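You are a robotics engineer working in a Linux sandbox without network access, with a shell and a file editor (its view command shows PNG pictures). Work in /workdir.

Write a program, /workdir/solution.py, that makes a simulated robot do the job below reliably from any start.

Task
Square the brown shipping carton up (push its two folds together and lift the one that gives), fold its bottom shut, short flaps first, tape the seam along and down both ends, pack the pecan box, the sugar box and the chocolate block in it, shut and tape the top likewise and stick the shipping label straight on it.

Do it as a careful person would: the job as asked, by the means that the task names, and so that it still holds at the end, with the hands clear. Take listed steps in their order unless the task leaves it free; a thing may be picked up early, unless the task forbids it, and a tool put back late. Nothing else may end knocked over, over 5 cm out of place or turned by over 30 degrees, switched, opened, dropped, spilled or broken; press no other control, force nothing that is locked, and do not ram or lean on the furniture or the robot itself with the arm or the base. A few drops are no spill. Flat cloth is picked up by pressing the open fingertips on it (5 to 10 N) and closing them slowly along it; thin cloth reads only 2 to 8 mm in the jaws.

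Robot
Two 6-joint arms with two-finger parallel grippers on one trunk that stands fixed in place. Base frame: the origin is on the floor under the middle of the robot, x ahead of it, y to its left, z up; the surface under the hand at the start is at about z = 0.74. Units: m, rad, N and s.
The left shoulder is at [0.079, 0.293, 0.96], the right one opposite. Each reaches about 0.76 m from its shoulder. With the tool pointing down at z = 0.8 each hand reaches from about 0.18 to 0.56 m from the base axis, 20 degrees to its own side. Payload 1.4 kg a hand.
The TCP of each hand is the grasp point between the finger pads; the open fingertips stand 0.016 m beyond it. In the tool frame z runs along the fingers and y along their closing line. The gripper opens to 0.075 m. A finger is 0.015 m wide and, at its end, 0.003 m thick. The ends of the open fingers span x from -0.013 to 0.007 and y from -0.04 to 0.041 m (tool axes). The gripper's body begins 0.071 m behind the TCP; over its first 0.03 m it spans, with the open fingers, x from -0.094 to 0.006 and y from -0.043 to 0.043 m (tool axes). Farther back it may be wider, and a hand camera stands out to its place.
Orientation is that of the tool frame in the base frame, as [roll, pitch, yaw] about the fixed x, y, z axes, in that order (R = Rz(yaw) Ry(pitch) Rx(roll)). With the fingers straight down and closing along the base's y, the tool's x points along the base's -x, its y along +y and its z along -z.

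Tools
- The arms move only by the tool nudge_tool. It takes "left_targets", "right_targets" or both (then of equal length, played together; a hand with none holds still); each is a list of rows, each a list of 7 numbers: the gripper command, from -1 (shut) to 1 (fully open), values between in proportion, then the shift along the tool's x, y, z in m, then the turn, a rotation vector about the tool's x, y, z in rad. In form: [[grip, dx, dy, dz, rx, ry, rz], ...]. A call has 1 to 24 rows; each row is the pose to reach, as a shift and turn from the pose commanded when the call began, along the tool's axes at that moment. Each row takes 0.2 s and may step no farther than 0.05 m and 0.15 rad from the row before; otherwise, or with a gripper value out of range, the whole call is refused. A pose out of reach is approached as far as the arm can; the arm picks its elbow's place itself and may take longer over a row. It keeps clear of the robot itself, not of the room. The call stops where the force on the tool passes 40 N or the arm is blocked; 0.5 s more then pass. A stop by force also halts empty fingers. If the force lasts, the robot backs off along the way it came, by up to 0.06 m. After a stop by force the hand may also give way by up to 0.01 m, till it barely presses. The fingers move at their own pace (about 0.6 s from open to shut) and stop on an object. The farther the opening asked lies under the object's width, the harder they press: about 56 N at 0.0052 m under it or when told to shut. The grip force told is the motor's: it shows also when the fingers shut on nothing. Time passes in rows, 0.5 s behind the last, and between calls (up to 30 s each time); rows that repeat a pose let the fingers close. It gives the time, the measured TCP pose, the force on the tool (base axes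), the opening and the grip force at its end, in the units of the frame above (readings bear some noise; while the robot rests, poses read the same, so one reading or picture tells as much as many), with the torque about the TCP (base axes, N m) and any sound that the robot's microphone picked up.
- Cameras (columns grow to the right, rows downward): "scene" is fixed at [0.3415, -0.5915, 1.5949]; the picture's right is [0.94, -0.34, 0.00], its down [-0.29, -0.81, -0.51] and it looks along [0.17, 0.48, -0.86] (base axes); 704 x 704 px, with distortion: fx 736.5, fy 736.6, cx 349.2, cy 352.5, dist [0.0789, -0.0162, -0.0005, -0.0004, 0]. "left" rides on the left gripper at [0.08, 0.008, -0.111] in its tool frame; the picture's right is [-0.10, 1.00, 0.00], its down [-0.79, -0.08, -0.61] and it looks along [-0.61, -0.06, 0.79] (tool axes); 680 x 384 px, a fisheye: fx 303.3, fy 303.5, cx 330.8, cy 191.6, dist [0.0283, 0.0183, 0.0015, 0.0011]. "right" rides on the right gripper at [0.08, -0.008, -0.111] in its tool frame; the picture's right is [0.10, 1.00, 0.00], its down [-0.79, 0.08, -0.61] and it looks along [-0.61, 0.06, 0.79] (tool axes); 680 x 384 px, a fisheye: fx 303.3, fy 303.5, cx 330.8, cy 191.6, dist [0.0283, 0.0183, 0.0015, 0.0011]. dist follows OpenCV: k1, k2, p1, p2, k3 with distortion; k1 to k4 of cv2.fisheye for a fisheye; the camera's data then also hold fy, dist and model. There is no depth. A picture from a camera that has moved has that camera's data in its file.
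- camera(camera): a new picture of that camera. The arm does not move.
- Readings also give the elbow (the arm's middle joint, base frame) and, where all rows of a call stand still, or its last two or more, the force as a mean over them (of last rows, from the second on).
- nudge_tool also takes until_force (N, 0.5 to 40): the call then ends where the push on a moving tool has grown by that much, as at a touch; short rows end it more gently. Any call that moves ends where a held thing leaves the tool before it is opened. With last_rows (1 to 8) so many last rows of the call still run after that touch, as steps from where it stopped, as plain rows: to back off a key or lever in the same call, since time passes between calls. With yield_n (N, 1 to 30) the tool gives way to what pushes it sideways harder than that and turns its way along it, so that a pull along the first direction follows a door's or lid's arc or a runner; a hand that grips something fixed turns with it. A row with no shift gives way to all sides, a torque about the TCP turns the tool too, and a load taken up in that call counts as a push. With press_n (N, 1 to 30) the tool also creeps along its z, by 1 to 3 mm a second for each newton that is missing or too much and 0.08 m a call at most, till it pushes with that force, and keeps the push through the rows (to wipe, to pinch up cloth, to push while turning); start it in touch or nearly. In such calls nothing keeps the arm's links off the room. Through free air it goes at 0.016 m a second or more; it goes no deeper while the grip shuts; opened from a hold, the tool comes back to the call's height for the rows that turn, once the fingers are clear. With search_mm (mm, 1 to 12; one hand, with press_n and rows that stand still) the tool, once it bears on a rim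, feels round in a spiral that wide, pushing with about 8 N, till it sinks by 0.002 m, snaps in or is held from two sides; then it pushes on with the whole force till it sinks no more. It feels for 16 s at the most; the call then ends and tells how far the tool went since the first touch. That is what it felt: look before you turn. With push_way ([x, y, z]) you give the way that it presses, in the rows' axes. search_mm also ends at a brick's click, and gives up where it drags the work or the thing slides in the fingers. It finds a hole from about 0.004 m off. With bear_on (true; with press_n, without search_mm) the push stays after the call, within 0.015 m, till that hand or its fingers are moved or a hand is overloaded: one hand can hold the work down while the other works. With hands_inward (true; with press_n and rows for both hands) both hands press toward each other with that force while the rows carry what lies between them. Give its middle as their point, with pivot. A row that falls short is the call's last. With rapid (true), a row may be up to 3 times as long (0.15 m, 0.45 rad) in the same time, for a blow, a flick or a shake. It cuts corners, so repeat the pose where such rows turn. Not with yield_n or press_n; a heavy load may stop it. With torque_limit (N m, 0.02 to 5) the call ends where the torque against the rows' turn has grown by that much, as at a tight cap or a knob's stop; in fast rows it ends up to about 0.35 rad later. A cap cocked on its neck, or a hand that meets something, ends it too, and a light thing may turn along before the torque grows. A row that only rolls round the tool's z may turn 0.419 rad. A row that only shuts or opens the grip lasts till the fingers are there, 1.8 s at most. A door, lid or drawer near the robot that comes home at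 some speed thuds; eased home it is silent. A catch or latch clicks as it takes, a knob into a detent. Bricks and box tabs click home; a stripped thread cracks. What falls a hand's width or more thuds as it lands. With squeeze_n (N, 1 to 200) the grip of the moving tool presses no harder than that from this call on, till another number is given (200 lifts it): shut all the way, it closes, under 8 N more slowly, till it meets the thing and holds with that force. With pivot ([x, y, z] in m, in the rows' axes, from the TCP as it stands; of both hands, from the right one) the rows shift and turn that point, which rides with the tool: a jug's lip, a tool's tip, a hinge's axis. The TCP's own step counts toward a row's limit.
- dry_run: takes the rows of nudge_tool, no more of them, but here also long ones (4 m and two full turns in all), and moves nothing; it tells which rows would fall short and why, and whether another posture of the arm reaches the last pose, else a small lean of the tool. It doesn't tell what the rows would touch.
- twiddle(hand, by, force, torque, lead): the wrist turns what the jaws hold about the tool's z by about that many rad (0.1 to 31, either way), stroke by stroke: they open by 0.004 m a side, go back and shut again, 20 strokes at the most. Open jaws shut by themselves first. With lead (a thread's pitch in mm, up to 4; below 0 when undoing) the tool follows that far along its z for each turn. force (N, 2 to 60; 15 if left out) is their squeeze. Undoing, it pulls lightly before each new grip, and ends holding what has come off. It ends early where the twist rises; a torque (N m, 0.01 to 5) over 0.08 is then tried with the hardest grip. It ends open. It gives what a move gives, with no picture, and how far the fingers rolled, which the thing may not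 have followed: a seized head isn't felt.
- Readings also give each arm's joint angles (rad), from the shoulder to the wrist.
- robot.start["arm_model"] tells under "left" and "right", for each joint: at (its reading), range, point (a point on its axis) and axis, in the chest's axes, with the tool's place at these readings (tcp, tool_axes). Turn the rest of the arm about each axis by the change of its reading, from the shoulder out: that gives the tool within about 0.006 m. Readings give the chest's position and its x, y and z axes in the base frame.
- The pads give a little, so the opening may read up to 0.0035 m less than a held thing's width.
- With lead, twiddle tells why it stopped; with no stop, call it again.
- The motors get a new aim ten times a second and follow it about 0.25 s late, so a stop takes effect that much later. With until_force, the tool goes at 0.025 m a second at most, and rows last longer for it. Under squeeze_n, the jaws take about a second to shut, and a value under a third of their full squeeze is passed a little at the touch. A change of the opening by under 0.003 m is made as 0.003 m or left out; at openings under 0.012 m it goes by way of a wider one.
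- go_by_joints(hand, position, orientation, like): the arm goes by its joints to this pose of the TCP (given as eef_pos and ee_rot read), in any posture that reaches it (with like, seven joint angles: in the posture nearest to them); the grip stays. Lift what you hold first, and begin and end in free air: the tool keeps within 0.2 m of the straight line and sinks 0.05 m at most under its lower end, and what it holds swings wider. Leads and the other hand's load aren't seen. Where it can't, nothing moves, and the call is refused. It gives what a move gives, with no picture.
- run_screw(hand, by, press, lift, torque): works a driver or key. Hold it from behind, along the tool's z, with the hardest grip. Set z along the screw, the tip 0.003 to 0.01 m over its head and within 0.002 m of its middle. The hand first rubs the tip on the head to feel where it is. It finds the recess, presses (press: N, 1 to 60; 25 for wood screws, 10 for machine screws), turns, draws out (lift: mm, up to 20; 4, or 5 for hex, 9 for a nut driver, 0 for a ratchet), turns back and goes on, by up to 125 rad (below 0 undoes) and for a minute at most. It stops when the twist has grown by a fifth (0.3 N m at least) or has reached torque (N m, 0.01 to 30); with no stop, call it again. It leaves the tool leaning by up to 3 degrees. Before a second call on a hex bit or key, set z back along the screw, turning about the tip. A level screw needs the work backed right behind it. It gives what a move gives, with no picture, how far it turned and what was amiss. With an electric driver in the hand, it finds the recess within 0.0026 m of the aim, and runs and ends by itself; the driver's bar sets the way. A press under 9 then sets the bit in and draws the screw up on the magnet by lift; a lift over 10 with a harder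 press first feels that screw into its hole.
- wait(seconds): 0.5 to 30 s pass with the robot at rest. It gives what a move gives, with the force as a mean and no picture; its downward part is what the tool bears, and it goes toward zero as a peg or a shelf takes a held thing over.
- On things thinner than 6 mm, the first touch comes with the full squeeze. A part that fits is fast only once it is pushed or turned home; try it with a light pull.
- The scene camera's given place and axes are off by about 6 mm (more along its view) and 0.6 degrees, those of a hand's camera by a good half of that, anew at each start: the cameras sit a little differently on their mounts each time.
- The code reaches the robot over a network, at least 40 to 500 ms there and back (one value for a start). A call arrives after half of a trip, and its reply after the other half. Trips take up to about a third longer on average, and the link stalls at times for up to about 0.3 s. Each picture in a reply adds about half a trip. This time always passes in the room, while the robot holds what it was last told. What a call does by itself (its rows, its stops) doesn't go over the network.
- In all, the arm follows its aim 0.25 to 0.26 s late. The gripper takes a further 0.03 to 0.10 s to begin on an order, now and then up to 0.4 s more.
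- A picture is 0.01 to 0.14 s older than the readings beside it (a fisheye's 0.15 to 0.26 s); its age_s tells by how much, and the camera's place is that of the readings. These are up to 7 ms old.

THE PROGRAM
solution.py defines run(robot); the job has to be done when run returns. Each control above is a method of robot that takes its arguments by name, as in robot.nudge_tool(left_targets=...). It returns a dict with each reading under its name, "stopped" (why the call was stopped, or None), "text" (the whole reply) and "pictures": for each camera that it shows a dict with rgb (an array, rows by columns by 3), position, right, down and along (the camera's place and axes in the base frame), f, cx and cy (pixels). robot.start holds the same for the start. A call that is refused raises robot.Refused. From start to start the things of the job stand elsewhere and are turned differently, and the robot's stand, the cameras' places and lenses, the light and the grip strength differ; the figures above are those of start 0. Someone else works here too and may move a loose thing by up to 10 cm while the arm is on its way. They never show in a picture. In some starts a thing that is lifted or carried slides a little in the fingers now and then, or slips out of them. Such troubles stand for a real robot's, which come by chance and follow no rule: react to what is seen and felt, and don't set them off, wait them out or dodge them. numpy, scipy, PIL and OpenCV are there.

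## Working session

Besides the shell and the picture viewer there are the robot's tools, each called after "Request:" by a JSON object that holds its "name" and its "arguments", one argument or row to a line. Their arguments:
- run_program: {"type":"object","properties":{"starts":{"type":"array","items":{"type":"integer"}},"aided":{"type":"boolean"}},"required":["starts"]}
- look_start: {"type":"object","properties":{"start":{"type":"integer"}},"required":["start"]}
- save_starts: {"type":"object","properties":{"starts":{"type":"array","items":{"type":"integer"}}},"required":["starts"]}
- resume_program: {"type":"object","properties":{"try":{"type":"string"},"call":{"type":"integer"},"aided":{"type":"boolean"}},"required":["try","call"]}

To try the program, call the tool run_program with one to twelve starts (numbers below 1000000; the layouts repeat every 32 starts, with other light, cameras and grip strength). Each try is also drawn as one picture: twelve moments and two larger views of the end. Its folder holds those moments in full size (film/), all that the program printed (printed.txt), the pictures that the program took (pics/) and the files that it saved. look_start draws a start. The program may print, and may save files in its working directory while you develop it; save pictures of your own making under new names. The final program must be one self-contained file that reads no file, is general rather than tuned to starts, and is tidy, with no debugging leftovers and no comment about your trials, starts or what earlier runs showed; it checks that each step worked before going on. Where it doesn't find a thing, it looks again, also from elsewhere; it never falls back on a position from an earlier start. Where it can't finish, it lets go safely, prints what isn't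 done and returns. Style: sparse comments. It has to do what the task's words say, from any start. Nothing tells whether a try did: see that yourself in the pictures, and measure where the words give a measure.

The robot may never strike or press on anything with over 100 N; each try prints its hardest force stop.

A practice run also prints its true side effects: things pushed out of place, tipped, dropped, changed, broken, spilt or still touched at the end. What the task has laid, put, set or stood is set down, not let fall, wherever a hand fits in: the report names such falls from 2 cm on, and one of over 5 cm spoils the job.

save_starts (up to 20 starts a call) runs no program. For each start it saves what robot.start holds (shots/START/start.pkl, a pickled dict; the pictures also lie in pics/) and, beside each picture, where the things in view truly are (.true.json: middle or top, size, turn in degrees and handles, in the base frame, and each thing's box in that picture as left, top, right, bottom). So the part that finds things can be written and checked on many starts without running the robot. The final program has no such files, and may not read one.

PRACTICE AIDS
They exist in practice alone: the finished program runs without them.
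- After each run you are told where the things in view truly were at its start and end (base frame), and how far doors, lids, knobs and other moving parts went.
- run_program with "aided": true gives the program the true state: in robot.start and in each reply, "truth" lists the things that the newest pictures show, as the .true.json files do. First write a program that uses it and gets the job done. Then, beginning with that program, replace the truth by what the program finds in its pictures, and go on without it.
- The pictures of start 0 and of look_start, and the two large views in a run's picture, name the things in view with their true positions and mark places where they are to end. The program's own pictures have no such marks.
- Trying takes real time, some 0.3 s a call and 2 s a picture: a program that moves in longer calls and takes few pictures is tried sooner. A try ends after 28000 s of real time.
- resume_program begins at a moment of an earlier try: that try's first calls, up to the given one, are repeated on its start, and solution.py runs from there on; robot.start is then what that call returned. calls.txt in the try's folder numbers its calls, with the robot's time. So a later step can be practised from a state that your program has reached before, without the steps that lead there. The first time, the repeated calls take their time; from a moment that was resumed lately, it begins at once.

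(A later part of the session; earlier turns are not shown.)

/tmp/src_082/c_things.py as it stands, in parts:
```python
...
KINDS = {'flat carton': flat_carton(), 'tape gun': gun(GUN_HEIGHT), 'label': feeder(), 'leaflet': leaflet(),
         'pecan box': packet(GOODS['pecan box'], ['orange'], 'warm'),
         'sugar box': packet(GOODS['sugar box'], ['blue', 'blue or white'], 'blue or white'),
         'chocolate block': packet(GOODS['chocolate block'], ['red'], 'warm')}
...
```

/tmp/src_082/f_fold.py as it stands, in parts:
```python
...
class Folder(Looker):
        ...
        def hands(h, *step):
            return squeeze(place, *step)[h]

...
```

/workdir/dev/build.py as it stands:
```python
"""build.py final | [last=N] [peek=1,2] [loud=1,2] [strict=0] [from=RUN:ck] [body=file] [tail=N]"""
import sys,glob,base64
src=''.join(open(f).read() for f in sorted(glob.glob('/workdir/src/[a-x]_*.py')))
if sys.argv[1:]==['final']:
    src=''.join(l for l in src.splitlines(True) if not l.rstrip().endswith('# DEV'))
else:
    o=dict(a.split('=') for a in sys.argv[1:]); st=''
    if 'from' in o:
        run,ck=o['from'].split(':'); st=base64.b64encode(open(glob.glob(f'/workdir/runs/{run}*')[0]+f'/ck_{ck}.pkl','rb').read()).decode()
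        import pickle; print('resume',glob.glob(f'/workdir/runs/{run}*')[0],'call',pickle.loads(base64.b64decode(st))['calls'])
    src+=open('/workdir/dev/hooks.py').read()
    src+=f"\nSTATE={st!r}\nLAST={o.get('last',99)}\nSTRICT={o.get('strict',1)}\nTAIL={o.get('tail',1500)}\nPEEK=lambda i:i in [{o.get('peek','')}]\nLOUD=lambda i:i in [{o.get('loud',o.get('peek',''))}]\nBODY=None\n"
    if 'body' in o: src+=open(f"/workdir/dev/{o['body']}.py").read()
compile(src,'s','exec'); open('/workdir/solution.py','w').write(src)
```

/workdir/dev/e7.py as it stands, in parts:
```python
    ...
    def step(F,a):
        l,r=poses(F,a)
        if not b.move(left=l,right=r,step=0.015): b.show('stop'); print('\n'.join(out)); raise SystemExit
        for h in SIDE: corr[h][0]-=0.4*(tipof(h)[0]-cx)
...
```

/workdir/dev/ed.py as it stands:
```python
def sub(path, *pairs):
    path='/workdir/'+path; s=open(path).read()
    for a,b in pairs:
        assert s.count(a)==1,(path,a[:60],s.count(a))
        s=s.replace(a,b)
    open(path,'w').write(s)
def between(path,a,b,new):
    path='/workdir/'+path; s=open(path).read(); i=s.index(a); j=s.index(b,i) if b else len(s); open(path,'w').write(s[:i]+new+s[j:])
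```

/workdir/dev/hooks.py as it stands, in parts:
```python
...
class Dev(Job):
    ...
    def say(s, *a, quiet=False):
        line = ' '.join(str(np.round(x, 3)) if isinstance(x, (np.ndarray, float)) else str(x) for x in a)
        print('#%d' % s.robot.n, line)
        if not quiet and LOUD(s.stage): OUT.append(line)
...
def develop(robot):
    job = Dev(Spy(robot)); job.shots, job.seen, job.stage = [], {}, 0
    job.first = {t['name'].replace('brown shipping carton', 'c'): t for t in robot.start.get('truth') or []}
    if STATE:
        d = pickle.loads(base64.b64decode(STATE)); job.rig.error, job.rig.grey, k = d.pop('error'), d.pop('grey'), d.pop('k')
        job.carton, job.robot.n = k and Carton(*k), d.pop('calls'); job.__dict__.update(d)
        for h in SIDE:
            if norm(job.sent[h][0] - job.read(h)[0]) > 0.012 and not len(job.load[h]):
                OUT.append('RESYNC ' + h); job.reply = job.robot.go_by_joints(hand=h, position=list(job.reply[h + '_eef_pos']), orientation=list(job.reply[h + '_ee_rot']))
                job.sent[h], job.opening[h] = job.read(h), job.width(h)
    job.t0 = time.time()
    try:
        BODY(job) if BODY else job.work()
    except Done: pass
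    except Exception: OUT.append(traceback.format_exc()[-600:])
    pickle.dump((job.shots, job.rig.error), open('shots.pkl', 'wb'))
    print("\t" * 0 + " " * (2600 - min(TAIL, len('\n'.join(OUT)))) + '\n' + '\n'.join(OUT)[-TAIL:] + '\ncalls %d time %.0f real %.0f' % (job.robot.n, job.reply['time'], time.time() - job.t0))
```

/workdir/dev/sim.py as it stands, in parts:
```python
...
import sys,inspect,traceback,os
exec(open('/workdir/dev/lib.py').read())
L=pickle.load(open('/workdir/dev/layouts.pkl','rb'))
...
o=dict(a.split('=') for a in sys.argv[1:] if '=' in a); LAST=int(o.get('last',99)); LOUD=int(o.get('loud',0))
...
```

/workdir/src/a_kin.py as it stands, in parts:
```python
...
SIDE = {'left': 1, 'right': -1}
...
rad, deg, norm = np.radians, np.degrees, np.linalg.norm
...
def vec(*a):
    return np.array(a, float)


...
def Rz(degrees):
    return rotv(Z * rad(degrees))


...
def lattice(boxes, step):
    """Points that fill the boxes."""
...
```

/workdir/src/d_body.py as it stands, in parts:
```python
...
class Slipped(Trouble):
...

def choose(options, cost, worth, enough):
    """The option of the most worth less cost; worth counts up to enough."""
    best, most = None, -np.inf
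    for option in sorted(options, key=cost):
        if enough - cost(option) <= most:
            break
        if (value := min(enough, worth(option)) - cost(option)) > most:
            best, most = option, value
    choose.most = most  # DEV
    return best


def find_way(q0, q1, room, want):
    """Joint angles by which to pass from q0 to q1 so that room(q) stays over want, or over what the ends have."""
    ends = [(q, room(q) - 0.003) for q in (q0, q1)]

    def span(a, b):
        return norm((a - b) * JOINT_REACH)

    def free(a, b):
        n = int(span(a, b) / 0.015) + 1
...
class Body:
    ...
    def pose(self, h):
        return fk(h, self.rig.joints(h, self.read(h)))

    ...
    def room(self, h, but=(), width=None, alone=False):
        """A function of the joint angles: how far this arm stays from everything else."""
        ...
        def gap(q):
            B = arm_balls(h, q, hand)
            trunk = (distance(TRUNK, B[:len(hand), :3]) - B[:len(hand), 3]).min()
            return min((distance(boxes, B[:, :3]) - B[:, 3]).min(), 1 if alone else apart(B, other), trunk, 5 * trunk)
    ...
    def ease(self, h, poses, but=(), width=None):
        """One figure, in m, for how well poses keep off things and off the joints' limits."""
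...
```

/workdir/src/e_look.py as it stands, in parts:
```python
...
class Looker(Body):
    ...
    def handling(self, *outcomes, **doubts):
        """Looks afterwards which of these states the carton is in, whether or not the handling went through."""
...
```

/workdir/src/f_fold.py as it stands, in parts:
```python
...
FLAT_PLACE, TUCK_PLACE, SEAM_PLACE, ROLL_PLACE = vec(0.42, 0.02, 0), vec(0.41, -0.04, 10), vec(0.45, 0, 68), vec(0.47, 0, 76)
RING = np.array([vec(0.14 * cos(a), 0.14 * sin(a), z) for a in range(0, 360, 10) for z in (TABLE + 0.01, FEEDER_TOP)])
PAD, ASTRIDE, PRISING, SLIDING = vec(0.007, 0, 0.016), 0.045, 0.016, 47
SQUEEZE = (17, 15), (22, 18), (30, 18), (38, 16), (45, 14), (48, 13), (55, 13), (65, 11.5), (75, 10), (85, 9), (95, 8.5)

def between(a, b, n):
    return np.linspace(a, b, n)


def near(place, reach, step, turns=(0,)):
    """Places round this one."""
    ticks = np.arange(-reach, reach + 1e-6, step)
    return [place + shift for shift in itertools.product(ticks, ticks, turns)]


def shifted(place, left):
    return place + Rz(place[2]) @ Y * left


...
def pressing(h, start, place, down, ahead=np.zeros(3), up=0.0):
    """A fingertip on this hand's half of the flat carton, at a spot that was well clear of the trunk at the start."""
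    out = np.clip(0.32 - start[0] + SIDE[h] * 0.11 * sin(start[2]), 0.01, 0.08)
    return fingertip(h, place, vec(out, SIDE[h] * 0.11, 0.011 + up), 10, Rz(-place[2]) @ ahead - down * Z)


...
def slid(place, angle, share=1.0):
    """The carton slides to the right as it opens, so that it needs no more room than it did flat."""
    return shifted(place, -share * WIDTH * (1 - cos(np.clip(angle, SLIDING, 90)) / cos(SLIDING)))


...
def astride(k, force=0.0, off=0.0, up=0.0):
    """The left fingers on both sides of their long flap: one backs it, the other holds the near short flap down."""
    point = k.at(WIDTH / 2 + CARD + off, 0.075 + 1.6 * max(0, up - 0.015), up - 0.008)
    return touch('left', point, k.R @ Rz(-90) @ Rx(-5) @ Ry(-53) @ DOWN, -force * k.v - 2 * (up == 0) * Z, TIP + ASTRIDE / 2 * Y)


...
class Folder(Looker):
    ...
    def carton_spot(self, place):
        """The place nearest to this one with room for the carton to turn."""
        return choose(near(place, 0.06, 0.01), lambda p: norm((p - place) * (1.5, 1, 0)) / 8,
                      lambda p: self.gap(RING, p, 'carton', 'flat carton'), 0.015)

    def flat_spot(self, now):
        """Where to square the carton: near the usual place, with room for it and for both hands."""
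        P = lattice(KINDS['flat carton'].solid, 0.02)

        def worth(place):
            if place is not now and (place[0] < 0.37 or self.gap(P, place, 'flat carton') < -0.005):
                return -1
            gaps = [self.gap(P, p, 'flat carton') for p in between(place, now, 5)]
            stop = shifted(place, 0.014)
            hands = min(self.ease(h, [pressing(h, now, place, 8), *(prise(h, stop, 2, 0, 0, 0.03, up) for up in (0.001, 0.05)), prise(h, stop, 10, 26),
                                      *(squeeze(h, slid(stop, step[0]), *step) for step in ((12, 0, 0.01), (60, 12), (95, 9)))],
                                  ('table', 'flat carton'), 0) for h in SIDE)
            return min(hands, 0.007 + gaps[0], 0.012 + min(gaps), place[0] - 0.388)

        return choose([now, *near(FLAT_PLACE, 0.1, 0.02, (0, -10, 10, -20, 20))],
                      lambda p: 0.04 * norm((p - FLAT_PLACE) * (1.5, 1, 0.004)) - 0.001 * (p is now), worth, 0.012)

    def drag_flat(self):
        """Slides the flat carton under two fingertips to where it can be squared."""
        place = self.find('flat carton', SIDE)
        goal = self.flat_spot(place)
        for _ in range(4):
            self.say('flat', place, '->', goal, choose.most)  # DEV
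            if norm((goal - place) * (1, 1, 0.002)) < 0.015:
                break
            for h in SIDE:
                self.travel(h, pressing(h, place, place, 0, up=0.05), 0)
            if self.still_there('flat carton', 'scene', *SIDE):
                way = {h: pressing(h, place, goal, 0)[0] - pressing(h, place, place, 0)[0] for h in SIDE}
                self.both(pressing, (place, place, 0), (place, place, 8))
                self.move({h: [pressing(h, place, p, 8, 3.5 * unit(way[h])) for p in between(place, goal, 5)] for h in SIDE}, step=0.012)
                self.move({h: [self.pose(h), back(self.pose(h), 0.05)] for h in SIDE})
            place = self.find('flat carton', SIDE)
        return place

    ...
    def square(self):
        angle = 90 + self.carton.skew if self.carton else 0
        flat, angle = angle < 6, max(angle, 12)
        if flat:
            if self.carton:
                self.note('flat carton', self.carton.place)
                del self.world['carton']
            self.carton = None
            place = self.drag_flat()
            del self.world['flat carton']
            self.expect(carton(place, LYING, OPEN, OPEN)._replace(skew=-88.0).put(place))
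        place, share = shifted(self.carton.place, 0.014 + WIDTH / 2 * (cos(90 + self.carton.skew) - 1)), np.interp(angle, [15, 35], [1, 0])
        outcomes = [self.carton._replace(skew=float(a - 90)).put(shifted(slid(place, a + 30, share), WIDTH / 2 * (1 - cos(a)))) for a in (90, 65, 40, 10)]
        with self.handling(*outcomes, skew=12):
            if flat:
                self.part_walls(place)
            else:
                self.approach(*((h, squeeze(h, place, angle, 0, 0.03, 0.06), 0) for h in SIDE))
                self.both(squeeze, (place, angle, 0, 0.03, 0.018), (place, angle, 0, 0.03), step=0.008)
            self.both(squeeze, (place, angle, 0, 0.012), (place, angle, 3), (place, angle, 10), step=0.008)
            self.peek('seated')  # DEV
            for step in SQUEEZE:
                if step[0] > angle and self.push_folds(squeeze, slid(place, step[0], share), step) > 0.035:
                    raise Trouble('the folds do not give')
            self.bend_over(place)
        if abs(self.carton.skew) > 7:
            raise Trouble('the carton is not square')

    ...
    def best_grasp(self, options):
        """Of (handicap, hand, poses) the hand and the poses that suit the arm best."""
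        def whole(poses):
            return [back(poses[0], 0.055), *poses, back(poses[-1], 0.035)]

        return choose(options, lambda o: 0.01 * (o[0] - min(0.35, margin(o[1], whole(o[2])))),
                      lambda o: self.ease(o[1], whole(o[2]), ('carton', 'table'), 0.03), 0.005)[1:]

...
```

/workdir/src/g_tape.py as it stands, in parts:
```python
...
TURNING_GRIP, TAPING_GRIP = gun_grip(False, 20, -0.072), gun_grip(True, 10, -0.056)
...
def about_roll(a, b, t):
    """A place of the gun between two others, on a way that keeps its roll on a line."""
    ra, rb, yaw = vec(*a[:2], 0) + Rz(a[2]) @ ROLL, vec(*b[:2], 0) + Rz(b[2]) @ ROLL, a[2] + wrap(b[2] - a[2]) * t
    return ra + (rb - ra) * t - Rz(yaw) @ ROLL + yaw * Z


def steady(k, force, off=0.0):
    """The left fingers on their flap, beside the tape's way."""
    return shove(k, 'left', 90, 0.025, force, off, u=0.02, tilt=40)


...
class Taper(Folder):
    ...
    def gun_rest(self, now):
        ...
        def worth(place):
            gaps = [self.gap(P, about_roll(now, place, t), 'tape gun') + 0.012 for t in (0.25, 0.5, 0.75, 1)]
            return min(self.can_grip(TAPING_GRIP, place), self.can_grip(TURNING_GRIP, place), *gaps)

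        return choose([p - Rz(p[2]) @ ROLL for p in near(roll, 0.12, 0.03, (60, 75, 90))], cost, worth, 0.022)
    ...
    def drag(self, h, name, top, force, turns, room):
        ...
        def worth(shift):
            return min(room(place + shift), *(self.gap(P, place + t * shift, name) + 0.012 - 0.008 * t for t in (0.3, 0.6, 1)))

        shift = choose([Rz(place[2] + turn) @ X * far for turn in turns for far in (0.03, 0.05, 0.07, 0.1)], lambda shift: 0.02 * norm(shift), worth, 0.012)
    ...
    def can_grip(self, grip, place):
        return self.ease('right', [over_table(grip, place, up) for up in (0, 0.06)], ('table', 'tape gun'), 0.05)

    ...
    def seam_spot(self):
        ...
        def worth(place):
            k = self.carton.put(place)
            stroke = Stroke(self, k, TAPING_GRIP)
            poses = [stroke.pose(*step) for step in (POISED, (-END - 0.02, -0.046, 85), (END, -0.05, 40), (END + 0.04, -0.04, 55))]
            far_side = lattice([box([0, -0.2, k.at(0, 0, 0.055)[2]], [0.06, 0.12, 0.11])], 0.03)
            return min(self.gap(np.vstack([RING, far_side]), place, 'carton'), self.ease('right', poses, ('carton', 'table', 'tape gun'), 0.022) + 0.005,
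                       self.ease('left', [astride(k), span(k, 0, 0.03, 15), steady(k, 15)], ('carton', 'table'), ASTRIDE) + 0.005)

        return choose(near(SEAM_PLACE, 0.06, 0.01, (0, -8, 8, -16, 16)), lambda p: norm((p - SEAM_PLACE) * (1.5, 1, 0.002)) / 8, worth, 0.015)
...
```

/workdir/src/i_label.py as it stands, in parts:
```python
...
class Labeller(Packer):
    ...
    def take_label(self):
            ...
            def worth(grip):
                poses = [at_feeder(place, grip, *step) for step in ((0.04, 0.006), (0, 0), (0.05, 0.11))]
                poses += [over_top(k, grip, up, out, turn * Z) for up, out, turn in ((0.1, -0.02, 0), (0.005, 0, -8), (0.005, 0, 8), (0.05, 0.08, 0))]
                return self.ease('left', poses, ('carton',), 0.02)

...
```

View /tmp/a.png

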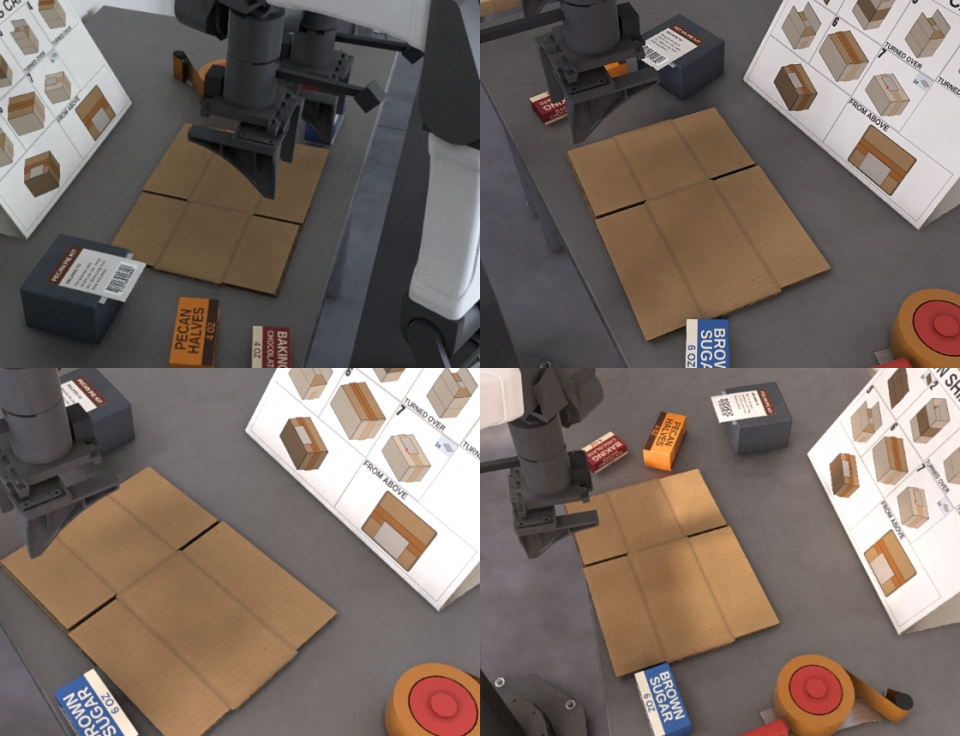

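```bash
cd /workdir && grep -n "choose(" src/*.py | cut -c1-140 && cat > /tmp/e1.py <<'EOF'
import sys; sys.path.insert(0,'/workdir/dev')
from ed import *
between('src/d_body.py',"def choose(","def find_way(",'''def choose(options, cost, worth, enough):
    """The option of the most worth less cost; its worth is the least of the figures that worth(option) gives, and enough at most."""
    best, most = None, -np.inf
    for price, option in sorted(((cost(option), option) for option in options), key=lambda pair: pair[0]):
        if enough - price <= most:
            break
        value = enough
        for figure in worth(option):
            value = min(value, figure)
            if value - price <= most:
                break
        else:
            best, most = option, value - price
    choose.most = most  # DEV
    return best


''')
p='src/f_fold.py'
sub(p,("lambda p: self.gap(RING, p, 'carton', 'flat carton'), 0.015)","lambda p: [self.gap(RING, p, 'carton', 'flat carton')], 0.015)"),
("lambda o: self.ease(o[1], whole(o[2]), ('carton', 'table'), 0.03), 0.005)","lambda o: [self.ease(o[1], whole(o[2]), ('carton', 'table'), 0.03)], 0.005)"),
("""def shifted(place, left):
    return place + Rz(place[2]) @ Y * left
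""","""def shifted(place, left, ahead=0.0):
    return place + Rz(place[2]) @ vec(ahead, left, 0)
"""),
("""        with self.handling(*outcomes, skew=12):
""","""        place = shifted(place, 0, choose(ALONG_FOLDS, lambda a: 0.05 * abs(a), lambda a: self.room_at_folds(shifted(place, 0, a)), 0.012))
        self.say('at folds', place, choose.most)  # DEV
        with self.handling(*outcomes, skew=12):
"""),
("SQUEEZE = (17","ALONG_FOLDS = 0, -0.035, 0.035\nSQUEEZE = (17"))
between(p,"    def flat_spot(","    def drag_flat(",'''    def room_at_folds(self, place):
        for pose, *steps in ((prise, (2, 0, 0, 0.03, 0.001)), (prise, (2, 0, 0, 0.03, 0.05), (10, 26)), (squeeze, (12, 0, 0.01), (60, 12), (95, 9))):
            for h in SIDE:
                yield self.ease(h, [pose(h, slid(place, step[0]), *step) for step in steps], ('table', 'flat carton', 'carton'), 0)

    def flat_spot(self, now):
        """Where to square the carton: near the usual place, with room for it and for both hands."""
        P = lattice(KINDS['flat carton'].solid, 0.02)

        def cost(option):
            place, along = option
            return 0.04 * norm((place - FLAT_PLACE) * (1.5, 1, 0.004)) + 0.05 * abs(along) - 0.001 * (place is now)

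        def worth(option):
            place, along = option
            yield place[0] - 0.388
            yield 0.007 + self.gap(P, place, 'flat carton')
            yield from self.room_at_folds(shifted(place, 0.014, along))
            yield from (0.012 + self.gap(P, p, 'flat carton') for p in between(place, now, 5)[1:4])
            yield from (self.ease(h, [pressing(h, now, place, 8, -3 * X)], ('table', 'flat carton'), 0) for h in SIDE)

        return choose(itertools.product([now, *near(FLAT_PLACE, 0.14, 0.02, (0, -10, 10, -20, 20))], ALONG_FOLDS), cost, worth, 0.012)[0]

''')
p='src/g_tape.py'
sub(p,("""            gaps = [self.gap(P, about_roll(now, place, t), 'tape gun') + 0.012 for t in (0.25, 0.5, 0.75, 1)]
            return min(self.can_grip(TAPING_GRIP, place), self.can_grip(TURNING_GRIP, place), *gaps)
""","""            yield from (self.gap(P, about_roll(now, place, t), 'tape gun') + 0.012 for t in (1, 0.75, 0.5, 0.25))
            yield from (self.can_grip(grip, place) for grip in (TAPING_GRIP, TURNING_GRIP))
"""),
("""            return min(room(place + shift), *(self.gap(P, place + t * shift, name) + 0.012 - 0.008 * t for t in (0.3, 0.6, 1)))
""","""            yield from (self.gap(P, place + t * shift, name) + 0.012 - 0.008 * t for t in (1, 0.6, 0.3))
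            yield room(place + shift)
"""),
("""            return min(self.gap(np.vstack([RING, far_side]), place, 'carton'), self.ease('right', poses, ('carton', 'table', 'tape gun'), 0.022) + 0.005,
                       self.ease('left', [astride(k), span(k, 0, 0.03, 15), steady(k, 15)], ('carton', 'table'), ASTRIDE) + 0.005)
""","""            yield self.gap(np.vstack([RING, far_side]), place, 'carton')
            yield self.ease('right', poses, ('carton', 'table', 'tape gun'), 0.022) + 0.005
            yield self.ease('left', [astride(k), span(k, 0, 0.03, 15), steady(k, 15)], ('carton', 'table'), ASTRIDE) + 0.005
"""))
sub('src/i_label.py',("return self.ease('left', poses, ('carton',), 0.02)","yield self.ease('left', poses, ('carton',), 0.02)"))
EOF
python3 /tmp/e1.py && time bash dev/all.sh; grep -h -o "^[0-9]* calls.*[0-9]s" /tmp/s1.txt /tmp/s2.txt | awk '{printf "%s ", $8}'
```

```text
src/d_body.py:16:def choose(options, cost, worth, enough):
src/f_fold.py:138:        return choose(near(place, 0.06, 0.01), lambda p: norm((p - place) * (1.5, 1, 0)) / 8,
src/f_fold.py:155:        return choose([now, *near(FLAT_PLACE, 0.1, 0.02, (0, -10, 10, -20, 20))],
src/f_fold.py:255:        return choose(options, lambda o: 0.01 * (o[0] - min(0.35, margin(o[1], whole(o[2])))),
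src/g_tape.py:86:        return choose([p - Rz(p[2]) @ ROLL for p in near(roll, 0.12, 0.03, (60, 75, 90))], cost, worth, 0.022)
src/g_tape.py:110:        shift = choose([Rz(place[2] + turn) @ X * far for turn in turns for far in (0.03, 0.05, 0.07, 0.1)], lambda shift:
src/g_tape.py:299:        return choose(near(SEAM_PLACE, 0.06, 0.01, (0, -8, 8, -16, 16)), lambda p: norm((p - SEAM_PLACE) * (1.5, 1, 0.002)
src/i_label.py:46:            grip = choose(itertools.product((30, 38), (0, -15, 15, -30), (-1, 1)), lambda g: 0.0003 * (g[0] - 30 + abs(g[1
4 [1]square carton in sugar box -4; [1]square carton in tape gun -3
6 [1]square carton in sugar box -2; [1]part_walls r tape gun -8; [1]push_folds r tape gun -8
9 [1]push_folds r sugar box -2
15 [1]square carton in sugar box -3
22 [1]part_walls r sugar box -1; [1]push_folds r sugar box -4
23 [1]square carton in chocolate block -1; [1]part_walls r sugar box -7; [1]push_folds r sugar box -6
25 [1]square carton in sugar box -3
26 [1]part_walls r tape gun -4; [1]push_folds r tape gun -4; [10]run_strip arms -5; [10]cut_strip arms -7
27 [1]part_walls r tape gun -2; [1]push_folds r tape gun -3
28 [1]part_walls r tape gun -2; [1]push_folds r tape gun -1
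29 [1]part_walls r tape gun -1; [1]push_folds r tape gun -1
30 [1]part_walls r tape gun -3; [1]push_folds r tape gun -1
12s 13s 10s 12s 17s 9s 12s 12s 13s 15s 11s 11s 10s 11s 10s 12s 10s 12s 11s 19s 11s 10s 13s 14s 12s 15s 10s 11s 10s 11s 10s 11s 
real	3m10.259s
user	6m16.103s
sys	0m0.133s
```

```bash
cd /workdir && sed -i 's/2600 - min/2200 - min/' dev/hooks.py && python3 dev/build.py peek=6,7,8 loud=99 strict=0 tail=500 && rm -rf /tmp/src_093 && cp -r src /tmp/src_093
```

```text
(no output)
```

Request:
{"name": "run_program", "arguments": {
  "starts": [0,1,2,3,8,9,10,11,22,19],
  "aided": true
}}

```text
start 0: the program ran to its end; ended at 1048 s after 634 calls; force stops 0; side effects: none; picture: runs/093_start0/film.png
truly, at the start (base frame, m): brown shipping carton middle [0.506, -0.044, 0.742], turned -66.0 degrees; pecan box middle [0.476, 0.215, 0.762], turned -82.0 degrees; brown shipping carton inside top [0.461, -0.064, 0.823], turned -66.0 degrees; sugar box middle [0.34, -0.37, 0.762], turned -104.0 degrees; chocolate block middle [0.361, 0.226, 0.753], turned -29.0 degrees; shipping label middle [0.593, 0.241, 0.815], turned -57.0 degrees; brown shipping carton left bottom flap middle [0.41, -0.054, 0.748], turned to 0.0 degrees (shut 90.0, open 0.0); brown shipping carton front bottom flap middle [0.418, -0.083, 0.742], turned to 0.0 degrees (shut 90.0, open 0.0); brown shipping carton back bottom flap middle [0.483, -0.229, 0.751], turned to 0.0 degrees (shut 90.0, open 0.0); brown shipping carton left wall middle [0.494, -0.016, 0.748], turned to 2.0 degrees (shut 90.0, open 0.0); brown shipping carton right bottom flap middle [0.499, -0.255, 0.745], turned to -0.0 degrees (shut 90.0, open 0.0); label feeder middle [0.615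, 0.255, 0.777], turned -57.0 degrees; brown shipping carton back wall middle [0.571, -0.19, 0.751], turned to 178.0 degrees (shut 90.0, open 0.0); brown shipping carton left top flap middle [0.579, 0.021, 0.748], turned to 0.0 degrees (shut 90.0, open 0.0); brown shipping carton right wall middle [0.584, -0.217, 0.745], turned to 2.0 degrees (shut 90.0, open 0.0); brown shipping carton front top flap middle [0.594, -0.004, 0.742], turned to 0.0 degrees (shut 90.0, open 0.0)
truly, at the end (base frame, m): brown shipping carton middle [0.408, -0.075, 0.797], turned 157.0 degrees; shipping label middle [0.425, -0.028, 0.855], turned -113.0 degrees; red tape gun middle [0.539, -0.412, 0.769], turned 1.0 degrees; brown shipping carton right top flap middle [0.372, 0.031, 0.849], turned to 89.8 degrees (shut 90.0, open 0.0); brown shipping carton right wall middle [0.334, 0.045, 0.797], turned to 87.6 degrees (shut 90.0, open 0.0); brown shipping carton back top flap middle [0.45, 0.04, 0.853], turned to 90.0 degrees (shut 90.0, open 0.0); brown shipping carton back wall middle [0.466, 0.078, 0.797], turned to 92.4 degrees (shut 90.0, open 0.0); brown shipping carton front top flap middle [0.424, -0.038, 0.853], turned to 90.1 degrees (shut 90.0, open 0.0); brown shipping carton back bottom flap middle [0.45, 0.04, 0.742], turned to 90.0 degrees (shut 90.0, open 0.0); brown shipping carton left top flap middle [0.502, -0.028, 0.849], turned to 89.9 degrees (shut 90.0, open 0.0); label feeder middle [0.615, 0.255, 0.777], turned -57.0 degrees; brown shipping carton front bottom flap middle [0.424, -0.038, 0.742], turned to 90.0 degrees (shut 90.0, open 0.0); brown shipping carton left wall middle [0.54, -0.043, 0.797], turned to 87.6 degrees (shut 90.0, open 0.0)
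truly, parts that move: brown shipping carton left bottom flap turns from 90 (shut) to 0 (open) degrees: 0 at the start, 0 to 148.4 on the way, 89.7 at the end; brown shipping carton front bottom flap turns from 90 (shut) to 0 (open) degrees: 0 at the start, -1.5 to 90.5 on the way, 90 at the end; brown shipping carton back bottom flap turns from 90 (shut) to 0 (open) degrees: 0 at the start, -20.5 to 90.3 on the way, 90 at the end; brown shipping carton left wall turns from 90 (shut) to 0 (open) degrees: 2 at the start, 2 to 135 on the way, 87.6 at the end; brown shipping carton right bottom flap turns from 90 (shut) to 0 (open) degrees: -0 at the start, -0 to 151.4 on the way, 89.7 at the end; brown shipping carton back wall turns from 90 (shut) to 0 (open) degrees: 178 at the start, 45 to 178 on the way, 92.4 at the end; brown shipping carton left top flap turns from 90 (shut) to 0 (open) degrees: 0 at the start, -1.4 to 147.9 on the way, 89.9 at the end; brown shipping carton right wall turns from 90 (shut) to 0 (open) degrees: 2 at the start, 2 to 135 on the way, 87.6 at the end
CK 12 call 616 time 1025 real 1916
#619 saw tape gu (526 -388 75) e(6 -4 -1) 0.87 2.4
#622 saw tape gu (526 -388 75) e(6 -4 -1) 0.78 0.9
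#626 gripped tape gun 0.0218 l(333 213 983) F[0 0 1] r(525 -456 756) F[ 0  0 -1]
#634 saw tape gu (550 -421 1) e(11 -9 0) 0.83 2.2
                                                                                                                                                                                                                                                                                                                                                                                                                                                                                                                                                                                                                                                                                                                                                                                                                                                                                                                                                                                                                                                                                                                                                                                                                                                                                                                                                                                                                                                                                                                                                                                                                                                                                                                                                                                                                                                                                                                                                                                                                                                                                                                                
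[0]
[1]
[2]
[3]
[4]
[5]
[6]
[7]
[8]
[9]
[10]
FAIL handling: a long flap does not go down
FAIL shut and tape the top: a long flap is not folded
[11]
[12]
calls 634 time 1048 real 1950

start 1: the program ran to its end; ended at 1243 s after 690 calls; force stops 1, the hardest at 40 N; side effects: none; picture: runs/093_start1/film.png
truly, at the start (base frame, m): pecan box middle [0.453, 0.21, 0.762], turned -87.0 degrees; brown shipping carton inside top [0.425, 0.0, 0.823], turned -90.0 degrees; sugar box middle [0.365, -0.35, 0.762], turned -92.0 degrees; chocolate block middle [0.348, 0.23, 0.753], turned 180.0 degrees; shipping label middle [0.568, 0.21, 0.815], turned -90.0 degrees; brown shipping carton back bottom flap middle [0.379, -0.16, 0.751], turned to 0.0 degrees (shut 90.0, open 0.0); brown shipping carton front bottom flap middle [0.379, 0.0, 0.742], turned to 0.0 degrees (shut 90.0, open 0.0); brown shipping carton right bottom flap middle [0.383, -0.19, 0.745], turned to -0.0 degrees (shut 90.0, open 0.0); brown shipping carton left bottom flap middle [0.383, 0.03, 0.748], turned to 0.0 degrees (shut 90.0, open 0.0); brown shipping carton back wall middle [0.475, -0.16, 0.751], turned to 178.0 degrees (shut 90.0, open 0.0); brown shipping carton right wall middle [0.475, -0.19, 0.745], turned to 2.0 degrees (shut 90.0, open 0.0); brown shipping carton left wall middle [0.475, 0.03, 0.748], turned to 2.0 degrees (shut 90.0, open 0.0); brown shipping carton back top flap middle [0.571, -0.16, 0.751], turned to 0.0 degrees (shut 90.0, open 0.0); brown shipping carton front top flap middle [0.571, 0.0, 0.742], turned to 0.0 degrees (shut 90.0, open 0.0); brown shipping carton right top flap middle [0.567, -0.19, 0.745], turned to -0.0 degrees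 (shut 90.0, open 0.0); brown shipping carton left top flap middle [0.567, 0.03, 0.748], turned to 0.0 degrees (shut 90.0, open 0.0)
truly, at the end (base frame, m): brown shipping carton middle [0.414, -0.078, 0.797], turned 171.0 degrees; shipping label middle [0.433, -0.026, 0.855], turned -103.0 degrees; red tape gun middle [0.544, -0.417, 0.769], turned 10.0 degrees; brown shipping carton back top flap middle [0.437, 0.043, 0.853], turned to 90.0 degrees (shut 90.0, open 0.0); brown shipping carton right top flap middle [0.358, 0.013, 0.849], turned to 89.8 degrees (shut 90.0, open 0.0); brown shipping carton back wall middle [0.443, 0.083, 0.797], turned to 89.1 degrees (shut 90.0, open 0.0); brown shipping carton right wall middle [0.318, 0.02, 0.797], turned to 90.9 degrees (shut 90.0, open 0.0); brown shipping carton front top flap middle [0.421, -0.038, 0.853], turned to 90.1 degrees (shut 90.0, open 0.0); brown shipping carton left top flap middle [0.499, -0.008, 0.849], turned to 89.8 degrees (shut 90.0, open 0.0); label feeder middle [0.594, 0.21, 0.777], turned -90.0 degrees; brown shipping carton left wall middle [0.539, -0.016, 0.797], turned to 90.9 degrees (shut 90.0, open 0.0)
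truly, parts that move: brown shipping carton back bottom flap turns from 90 (shut) to 0 (open) degrees: 0 at the start, -19 to 90.3 on the way, 90 at the end; brown shipping carton front bottom flap turns from 90 (shut) to 0 (open) degrees: 0 at the start, -1.5 to 90.4 on the way, 90 at the end; brown shipping carton right bottom flap turns from 90 (shut) to 0 (open) degrees: -0 at the start, -0 to 147.7 on the way, 89.7 at the end; brown shipping carton left bottom flap turns from 90 (shut) to 0 (open) degrees: 0 at the start, 0 to 141.8 on the way, 89.7 at the end; brown shipping carton back wall turns from 90 (shut) to 0 (open) degrees: 178 at the start, 48.4 to 178 on the way, 89.1 at the end; brown shipping carton right wall turns from 90 (shut) to 0 (open) degrees: 2 at the start, 2 to 131.6 on the way, 90.9 at the end; brown shipping carton left wall turns from 90 (shut) to 0 (open) degrees: 2 at the start, 2 to 131.6 on the way, 90.9 at the end; brown shipping carton back top flap turns from 90 (shut) to 0 (open) degrees: 0 at the start, 0 to 90.3 on the way, 90 at the end
1] r(515 -441 752) F[-1 -3  2]
#676 saw tape gu (526 -397 45) e(-11 -1 0) 0.87 2.3
#678 saw tape gu (523 -399 45) e(-14 -3 0) 0.74 0.9
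#682 gripped tape gun 0.0218 l(337 227 982) F[0 0 1] r(489 -458 756) F[ 0  0 -3]
#690 saw tape gu (534 -422 10) e(-10 -5 0) 0.84 2.0
                                                                                                                                                                                                                                                                                                                                                                                                                                                                                                                                                                                                                                                                                                                                                                                                                                                                                                                                                                                                                                                                                                                                                                                                                                                                                                                                                                                                                                                                                                                                                                                                                                                                                                                                                                                                                                    
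[0]
[1]
[2]
[3]
[4]
[5]
[6]
[7]
[8]
[9]
[10]
FAIL handling: a long flap does not go down
FAIL shut and tape the top: a long flap is not folded
FAIL handling: stopped in row 5 (right hand): the force on the tool passed its limit at 40 N (the readings are from after the stop); the commanded pose is now the me
FAIL shut and tape the top: a long flap is not folded
[11]
FAIL stick the label on: the label has not come onto the carton
[12]
calls 690 time 1242 real 2370

start 2: the program ran to its end; ended at 1492 s after 887 calls; force stops 2, the hardest at 40 N; side effects: none; picture: runs/093_start2/film.png
truly, at the start (base frame, m): pecan box middle [0.379, 0.396, 0.762], turned -109.0 degrees; brown shipping carton inside top [0.367, 0.157, 0.823], turned -125.0 degrees; sugar box middle [0.312, -0.25, 0.762], turned -111.0 degrees; chocolate block middle [0.273, 0.351, 0.753], turned 81.0 degrees; shipping label middle [0.478, 0.347, 0.815], turned -87.0 degrees; label feeder middle [0.504, 0.349, 0.777], turned -87.0 degrees; brown shipping carton left bottom flap middle [0.349, 0.206, 0.748], turned to 0.0 degrees (shut 90.0, open 0.0); brown shipping carton front bottom flap middle [0.328, 0.183, 0.742], turned to 0.0 degrees (shut 90.0, open 0.0); brown shipping carton left wall middle [0.425, 0.153, 0.748], turned to 2.0 degrees (shut 90.0, open 0.0); red tape gun middle [0.555, -0.271, 0.769], turned 12.0 degrees; brown shipping carton right top flap middle [0.376, -0.08, 0.745], turned to -0.0 degrees (shut 90.0, open 0.0); brown shipping carton back top flap middle [0.396, -0.058, 0.751], turned to 0.0 degrees (shut 90.0, open 0.0); brown shipping carton left top flap middle [0.501, 0.101, 0.748], turned to 0.0 degrees (shut 90.0, open 0.0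); brown shipping carton right wall middle [0.299, -0.028, 0.745], turned to 2.0 degrees (shut 90.0, open 0.0); brown shipping carton back bottom flap middle [0.237, 0.052, 0.751], turned to 0.0 degrees (shut 90.0, open 0.0); brown shipping carton front top flap middle [0.487, 0.074, 0.742], turned to 0.0 degrees (shut 90.0, open 0.0)
truly, at the end (base frame, m): brown shipping carton middle [0.408, -0.074, 0.797], turned 148.0 degrees; shipping label middle [0.429, -0.035, 0.855], turned -122.0 degrees; red tape gun middle [0.556, -0.269, 0.769], turned 11.0 degrees; brown shipping carton right top flap middle [0.388, 0.036, 0.849], turned to 89.8 degrees (shut 90.0, open 0.0); brown shipping carton right wall middle [0.353, 0.056, 0.797], turned to 87.6 degrees (shut 90.0, open 0.0); brown shipping carton back top flap middle [0.467, 0.033, 0.853], turned to 90.0 degrees (shut 90.0, open 0.0); brown shipping carton left wall middle [0.543, -0.062, 0.797], turned to 87.6 degrees (shut 90.0, open 0.0); label feeder middle [0.504, 0.349, 0.777], turned -86.0 degrees; brown shipping carton left top flap middle [0.508, -0.042, 0.848], turned to 90.9 degrees (shut 90.0, open 0.0); brown shipping carton front top flap middle [0.429, -0.04, 0.853], turned to 90.1 degrees (shut 90.0, open 0.0); brown shipping carton back wall middle [0.488, 0.068, 0.797], turned to 92.4 degrees (shut 90.0, open 0.0)
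truly, parts that move: brown shipping carton left bottom flap turns from 90 (shut) to 0 (open) degrees: 0 at the start, 0 to 151.8 on the way, 89.7 at the end; brown shipping carton front bottom flap turns from 90 (shut) to 0 (open) degrees: 0 at the start, -1.5 to 90.4 on the way, 90 at the end; brown shipping carton left wall turns from 90 (shut) to 0 (open) degrees: 2 at the start, 2 to 132.1 on the way, 87.6 at the end; brown shipping carton right top flap turns from 90 (shut) to 0 (open) degrees: -0 at the start, -1.1 to 133.8 on the way, 89.8 at the end; brown shipping carton back top flap turns from 90 (shut) to 0 (open) degrees: 0 at the start, -2 to 90.3 on the way, 90 at the end; brown shipping carton left top flap turns from 90 (shut) to 0 (open) degrees: 0 at the start, -1.1 to 149.6 on the way, 90.9 at the end; brown shipping carton right wall turns from 90 (shut) to 0 (open) degrees: 2 at the start, 2 to 132.1 on the way, 87.6 at the end; brown shipping carton back bottom flap turns from 90 (shut) to 0 (open) degrees: 0 at the start, -17.1 to 90.3 on the way, 90 at the end
0 0 0] r(609 -358 755) F[ 1  0 -1]
#873 saw tape gu (613 -301 53) e(-4 3 0) 0.89 2.8
#875 saw tape gu (612 -302 54) e(-5 2 1) 0.83 1.2
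#879 gripped tape gun 0.0218 l(301 241 1060) F[0 0 0] r(586 -364 755) F[ 0  0 -1]
#887 saw tape gu (553 -272 12) e(-3 -3 1) 0.86 2.8
                                                                                                                                                                                                                                                                                                                                                                                                                                                                                                                                                                                                                                                                                                                                                                                                                                                                                                                                                                                                                                                                                                                                                                                                                                                                                                                                                                                                                                                                                                                                                                                                                                                                                                                                                                    
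ape gun is not back in its place
FAIL gun: stopped in row 21 (right hand): the arm was blocked (hand on something outside); the commanded pose is now the measured one
FAIL gun: stopped in row 22 (right hand): the arm was blocked (hand on something outside); the commanded pose is now the measured one
FAIL gun: stopped in row 21 (right hand): the arm was blocked (hand on something outside); the commanded pose is now the measured one
FAIL put the tape gun back: the tape gun is not back in its place
calls 887 time 1492 real 2682

start 3: the program ran to its end; ended at 1064 s after 595 calls; force stops 0; side effects: none; picture: runs/093_start3/film.png
truly, at the start (base frame, m): brown shipping carton middle [0.493, 0.048, 0.742], turned -87.0 degrees; pecan box middle [0.471, 0.261, 0.762], turned -88.0 degrees; brown shipping carton inside top [0.443, 0.045, 0.823], turned -87.0 degrees; sugar box middle [0.371, -0.305, 0.762], turned 99.0 degrees; chocolate block middle [0.356, 0.277, 0.753], turned 84.0 degrees; shipping label middle [0.606, 0.274, 0.815], turned -68.0 degrees; brown shipping carton left bottom flap middle [0.399, 0.073, 0.748], turned to 0.0 degrees (shut 90.0, open 0.0); brown shipping carton back bottom flap middle [0.406, -0.117, 0.751], turned to 0.0 degrees (shut 90.0, open 0.0); brown shipping carton front bottom flap middle [0.396, 0.043, 0.742], turned to 0.0 degrees (shut 90.0, open 0.0); brown shipping carton right bottom flap middle [0.411, -0.147, 0.745], turned to -0.0 degrees (shut 90.0, open 0.0); brown shipping carton left wall middle [0.491, 0.078, 0.748], turned to 2.0 degrees (shut 90.0, open 0.0); brown shipping carton back wall middle [0.502, -0.111, 0.751], turned to 178.0 degrees (shut 90.0, open 0.0); brown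 shipping carton right wall middle [0.504, -0.142, 0.745], turned to 2.0 degrees (shut 90.0, open 0.0); brown shipping carton left top flap middle [0.583, 0.084, 0.748], turned to 0.0 degrees (shut 90.0, open 0.0); label feeder middle [0.63, 0.283, 0.777], turned -68.0 degrees; brown shipping carton front top flap middle [0.589, 0.054, 0.742], turned to 0.0 degrees (shut 90.0, open 0.0)
truly, at the end (base frame, m): brown shipping carton middle [0.411, -0.08, 0.797], turned 155.0 degrees; shipping label middle [0.427, -0.04, 0.855], turned -116.0 degrees; red tape gun middle [0.592, -0.386, 0.769], turned 5.0 degrees; brown shipping carton right top flap middle [0.378, 0.027, 0.849], turned to 89.9 degrees (shut 90.0, open 0.0); brown shipping carton right wall middle [0.34, 0.043, 0.797], turned to 87.6 degrees (shut 90.0, open 0.0); brown shipping carton back top flap middle [0.456, 0.034, 0.853], turned to 90.0 degrees (shut 90.0, open 0.0); brown shipping carton back wall middle [0.473, 0.071, 0.797], turned to 92.4 degrees (shut 90.0, open 0.0); brown shipping carton front top flap middle [0.428, -0.043, 0.853], turned to 90.1 degrees (shut 90.0, open 0.0); brown shipping carton left top flap middle [0.506, -0.036, 0.849], turned to 90.3 degrees (shut 90.0, open 0.0); brown shipping carton front bottom flap middle [0.428, -0.043, 0.742], turned to 90.0 degrees (shut 90.0, open 0.0); label feeder middle [0.63, 0.283, 0.777], turned -68.0 degrees; brown shipping carton left wall middle [0.544, -0.051, 0.797], turned to 87.6 degrees (shut 90.0, open 0.0)
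truly, parts that move: brown shipping carton left bottom flap turns from 90 (shut) to 0 (open) degrees: 0 at the start, 0 to 149.6 on the way, 89.7 at the end; brown shipping carton back bottom flap turns from 90 (shut) to 0 (open) degrees: 0 at the start, -19.4 to 90.3 on the way, 90 at the end; brown shipping carton front bottom flap turns from 90 (shut) to 0 (open) degrees: 0 at the start, -1.5 to 90.5 on the way, 90 at the end; brown shipping carton right bottom flap turns from 90 (shut) to 0 (open) degrees: -0 at the start, -0 to 148.2 on the way, 89.7 at the end; brown shipping carton left wall turns from 90 (shut) to 0 (open) degrees: 2 at the start, 2 to 131.3 on the way, 87.6 at the end; brown shipping carton back wall turns from 90 (shut) to 0 (open) degrees: 178 at the start, 48.7 to 178 on the way, 92.4 at the end; brown shipping carton right wall turns from 90 (shut) to 0 (open) degrees: 2 at the start, 2 to 131.3 on the way, 87.6 at the end; brown shipping carton left top flap turns from 90 (shut) to 0 (open) degrees: 0 at the start, -1.5 to 148.6 on the way, 90.3 at the end
4) F[0 0 0] r(540 -400 755) F[ 0  0 -1]
#581 saw tape gu (558 -364 49) e(6 2 1) 0.87 1.7
#583 saw tape gu (558 -365 49) e(6 1 1) 0.81 0.8
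#587 gripped tape gun 0.0218 l(326 200 984) F[0 0 0] r(528 -425 756) F[ 0  0 -1]
#595 saw tape gu (599 -389 6) e(7 -3 1) 0.79 1.6
                                                                                                                                                                                                                                                                                                                                                                                                                                                                                                                                                                                                                                                                                                                                                                                                                                                                                                                                                                                                                                                                                                                                                                                                                                                                                                                                                                                                                                                                                                                                                                                                                                                                                                                                                                                                                                                                                                                                                                                                                                                                                                                                                                                                                                  
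[0]
[1]
[2]
[3]
[4]
[5]
[6]
[7]
[8]
[9]
[10]
[11]
[12]
calls 595 time 1064 real 1910

start 8: the program ran to its end; ended at 448 s after 282 calls; force stops 0; side effects: none; picture: runs/093_start8/film.png
truly, at the start (base frame, m): brown shipping carton middle [0.495, 0.065, 0.742], turned -64.0 degrees; pecan box middle [0.423, 0.44, 0.762], turned -96.0 degrees; brown shipping carton inside top [0.45, 0.044, 0.823], turned -64.0 degrees; sugar box middle [0.407, -0.242, 0.762], turned -80.0 degrees; chocolate block middle [0.458, 0.279, 0.753], turned -103.0 degrees; shipping label middle [0.637, 0.336, 0.815], turned -81.0 degrees; brown shipping carton left bottom flap middle [0.398, 0.052, 0.748], turned to 0.0 degrees (shut 90.0, open 0.0); brown shipping carton front bottom flap middle [0.408, 0.023, 0.742], turned to 0.0 degrees (shut 90.0, open 0.0); brown shipping carton left wall middle [0.482, 0.092, 0.748], turned to 2.0 degrees (shut 90.0, open 0.0); brown shipping carton back bottom flap middle [0.477, -0.121, 0.751], turned to 0.0 degrees (shut 90.0, open 0.0); brown shipping carton right bottom flap middle [0.493, -0.146, 0.745], turned to -0.0 degrees (shut 90.0, open 0.0); brown shipping carton left top flap middle [0.565, 0.132, 0.748], turned to 0.0 degrees (shut 90.0, open 0.0); brown shipping carton front top flap middle [0.582, 0.106, 0.742], turned to 0.0 degrees (shut 90.0, open 0.0); brown shipping carton back wall middle [0.564, -0.079, 0.751], turned to 178.0 degrees (shut 90.0, open 0.0); brown shipping carton right wall middle [0.577, -0.107, 0.745], turned to 2.0 degrees (shut 90.0, open 0.0); label feeder middle [0.662, 0.34, 0.777], turned -81.0 degrees
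truly, at the end (base frame, m): brown shipping carton middle [0.39, -0.093, 0.876], turned -22.0 degrees; pecan box middle [0.423, 0.44, 0.762], turned -96.0 degrees; brown shipping carton inside top [0.421, -0.017, 0.926], turned -22.0 degrees; sugar box middle [0.371, -0.255, 0.762], turned -44.0 degrees; chocolate block middle [0.457, 0.291, 0.753], turned -99.0 degrees; shipping label middle [0.637, 0.336, 0.815], turned -81.0 degrees; brown shipping carton left bottom flap middle [0.351, 0.001, 0.969], turned to 1.4 degrees (shut 90.0, open 0.0); brown shipping carton front bottom flap middle [0.39, -0.092, 0.973], turned to 1.2 degrees (shut 90.0, open 0.0); brown shipping carton left wall middle [0.35, 0.002, 0.876], turned to 61.1 degrees (shut 90.0, open 0.0); brown shipping carton back bottom flap middle [0.517, 0.014, 0.973], turned to -4.2 degrees (shut 90.0, open 0.0); brown shipping carton back wall middle [0.516, 0.011, 0.876], turned to 118.9 degrees (shut 90.0, open 0.0); brown shipping carton left top flap middle [0.35, 0.002, 0.784], turned to 0.0 degrees (shut 90.0, open 0.0); brown shipping carton right bottom flap middle [0.555, -0.083, 0.969], turned to 1.3 degrees (shut 90.0, open 0.0); brown shipping carton front top flap middle [0.39, -0.093, 0.78], turned to -0.2 degrees (shut 90.0, open 0.0); brown shipping carton back top flap middle [0.516, 0.011, 0.78], turned to -0.1 degrees (shut 90.0, open 0.0); brown shipping carton right wall middle [0.556, -0.084, 0.876], turned to 61.1 degrees (shut 90.0, open 0.0)
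truly, parts that move: brown shipping carton left bottom flap turns from 90 (shut) to 0 (open) degrees: 0 at the start, 0 to 2.8 on the way, 1.4 at the end; brown shipping carton front bottom flap turns from 90 (shut) to 0 (open) degrees: 0 at the start, -1.2 to 2.8 on the way, 1.2 at the end; brown shipping carton left wall turns from 90 (shut) to 0 (open) degrees: 2 at the start, 2 to 129.3 on the way, 61.1 at the end; brown shipping carton back bottom flap turns from 90 (shut) to 0 (open) degrees: 0 at the start, -18.9 to 0 on the way, -4.2 at the end; brown shipping carton right bottom flap turns from 90 (shut) to 0 (open) degrees: -0 at the start, -0 to 2.5 on the way, 1.3 at the end; brown shipping carton left top flap turns from 90 (shut) to 0 (open) degrees: 0 at the start, 0 to 0 on the way, 0 at the end; brown shipping carton front top flap turns from 90 (shut) to 0 (open) degrees: 0 at the start, -0.6 to 1.4 on the way, -0.2 at the end; brown shipping carton back wall turns from 90 (shut) to 0 (open) degrees: 178 at the start, 50.7 to 178 on the way, 118.9 at the end
:2013 fold_short:1347
Not done: fold the bottom's short flaps; shut and tape the bottom; turn the carton over; pack the pecan box; pack the sugar box; pack the chocolate block; fold the top's short flaps; shut and tape the top; stick the label on; put the tape gun back
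                                                                                                                                                                                                                                                                                                                                                                                                                                                                                                                                                                                                                                                                                                                                                                                                                                                                                                                                                                                                                                                                                                                                                                                                                                                                                                                                                                                                                                                                                                                                                                                                                                                                                                                                                                                                                                                                                                                                     
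[0]
[1]
[2]
[3]
FAIL fold the bottom's short flaps: a short flap has not stayed down
FAIL handling: no flap came between the fingers
FAIL fold the bottom's short flaps: a short flap has not stayed down
FAIL fold the bottom's short flaps: a short flap has not stayed down
FAIL fold the bottom's short flaps: a short flap has not stayed down
calls 282 time 448 real 848

start 9: the program ran to its end; ended at 1423 s after 786 calls; force stops 1, the hardest at 42 N; side effects: none; picture: runs/093_start9/film.png
truly, at the start (base frame, m): brown shipping carton middle [0.425, 0.0, 0.742], turned -90.0 degrees; pecan box middle [0.367, 0.239, 0.762], turned -77.0 degrees; brown shipping carton inside top [0.375, 0.0, 0.823], turned -90.0 degrees; sugar box middle [0.315, -0.35, 0.762], turned -92.0 degrees; chocolate block middle [0.267, 0.226, 0.753], turned 104.0 degrees; shipping label middle [0.518, 0.21, 0.815], turned -90.0 degrees; brown shipping carton front bottom flap middle [0.329, 0.0, 0.742], turned to 0.0 degrees (shut 90.0, open 0.0); brown shipping carton left bottom flap middle [0.333, 0.03, 0.748], turned to 0.0 degrees (shut 90.0, open 0.0); brown shipping carton back bottom flap middle [0.329, -0.16, 0.751], turned to 0.0 degrees (shut 90.0, open 0.0); brown shipping carton left wall middle [0.425, 0.03, 0.748], turned to 2.0 degrees (shut 90.0, open 0.0); brown shipping carton back wall middle [0.425, -0.16, 0.751], turned to 178.0 degrees (shut 90.0, open 0.0); brown shipping carton left top flap middle [0.517, 0.03, 0.748], turned to 0.0 degrees (shut 90.0, open 0.0); brown shipping carton front top flap middle [0.521, 0.0, 0.742], turned to 0.0 degrees (shut 90.0, open 0.0); brown shipping carton back top flap middle [0.521, -0.16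, 0.751], turned to 0.0 degrees (shut 90.0, open 0.0); label feeder middle [0.544, 0.21, 0.777], turned -90.0 degrees
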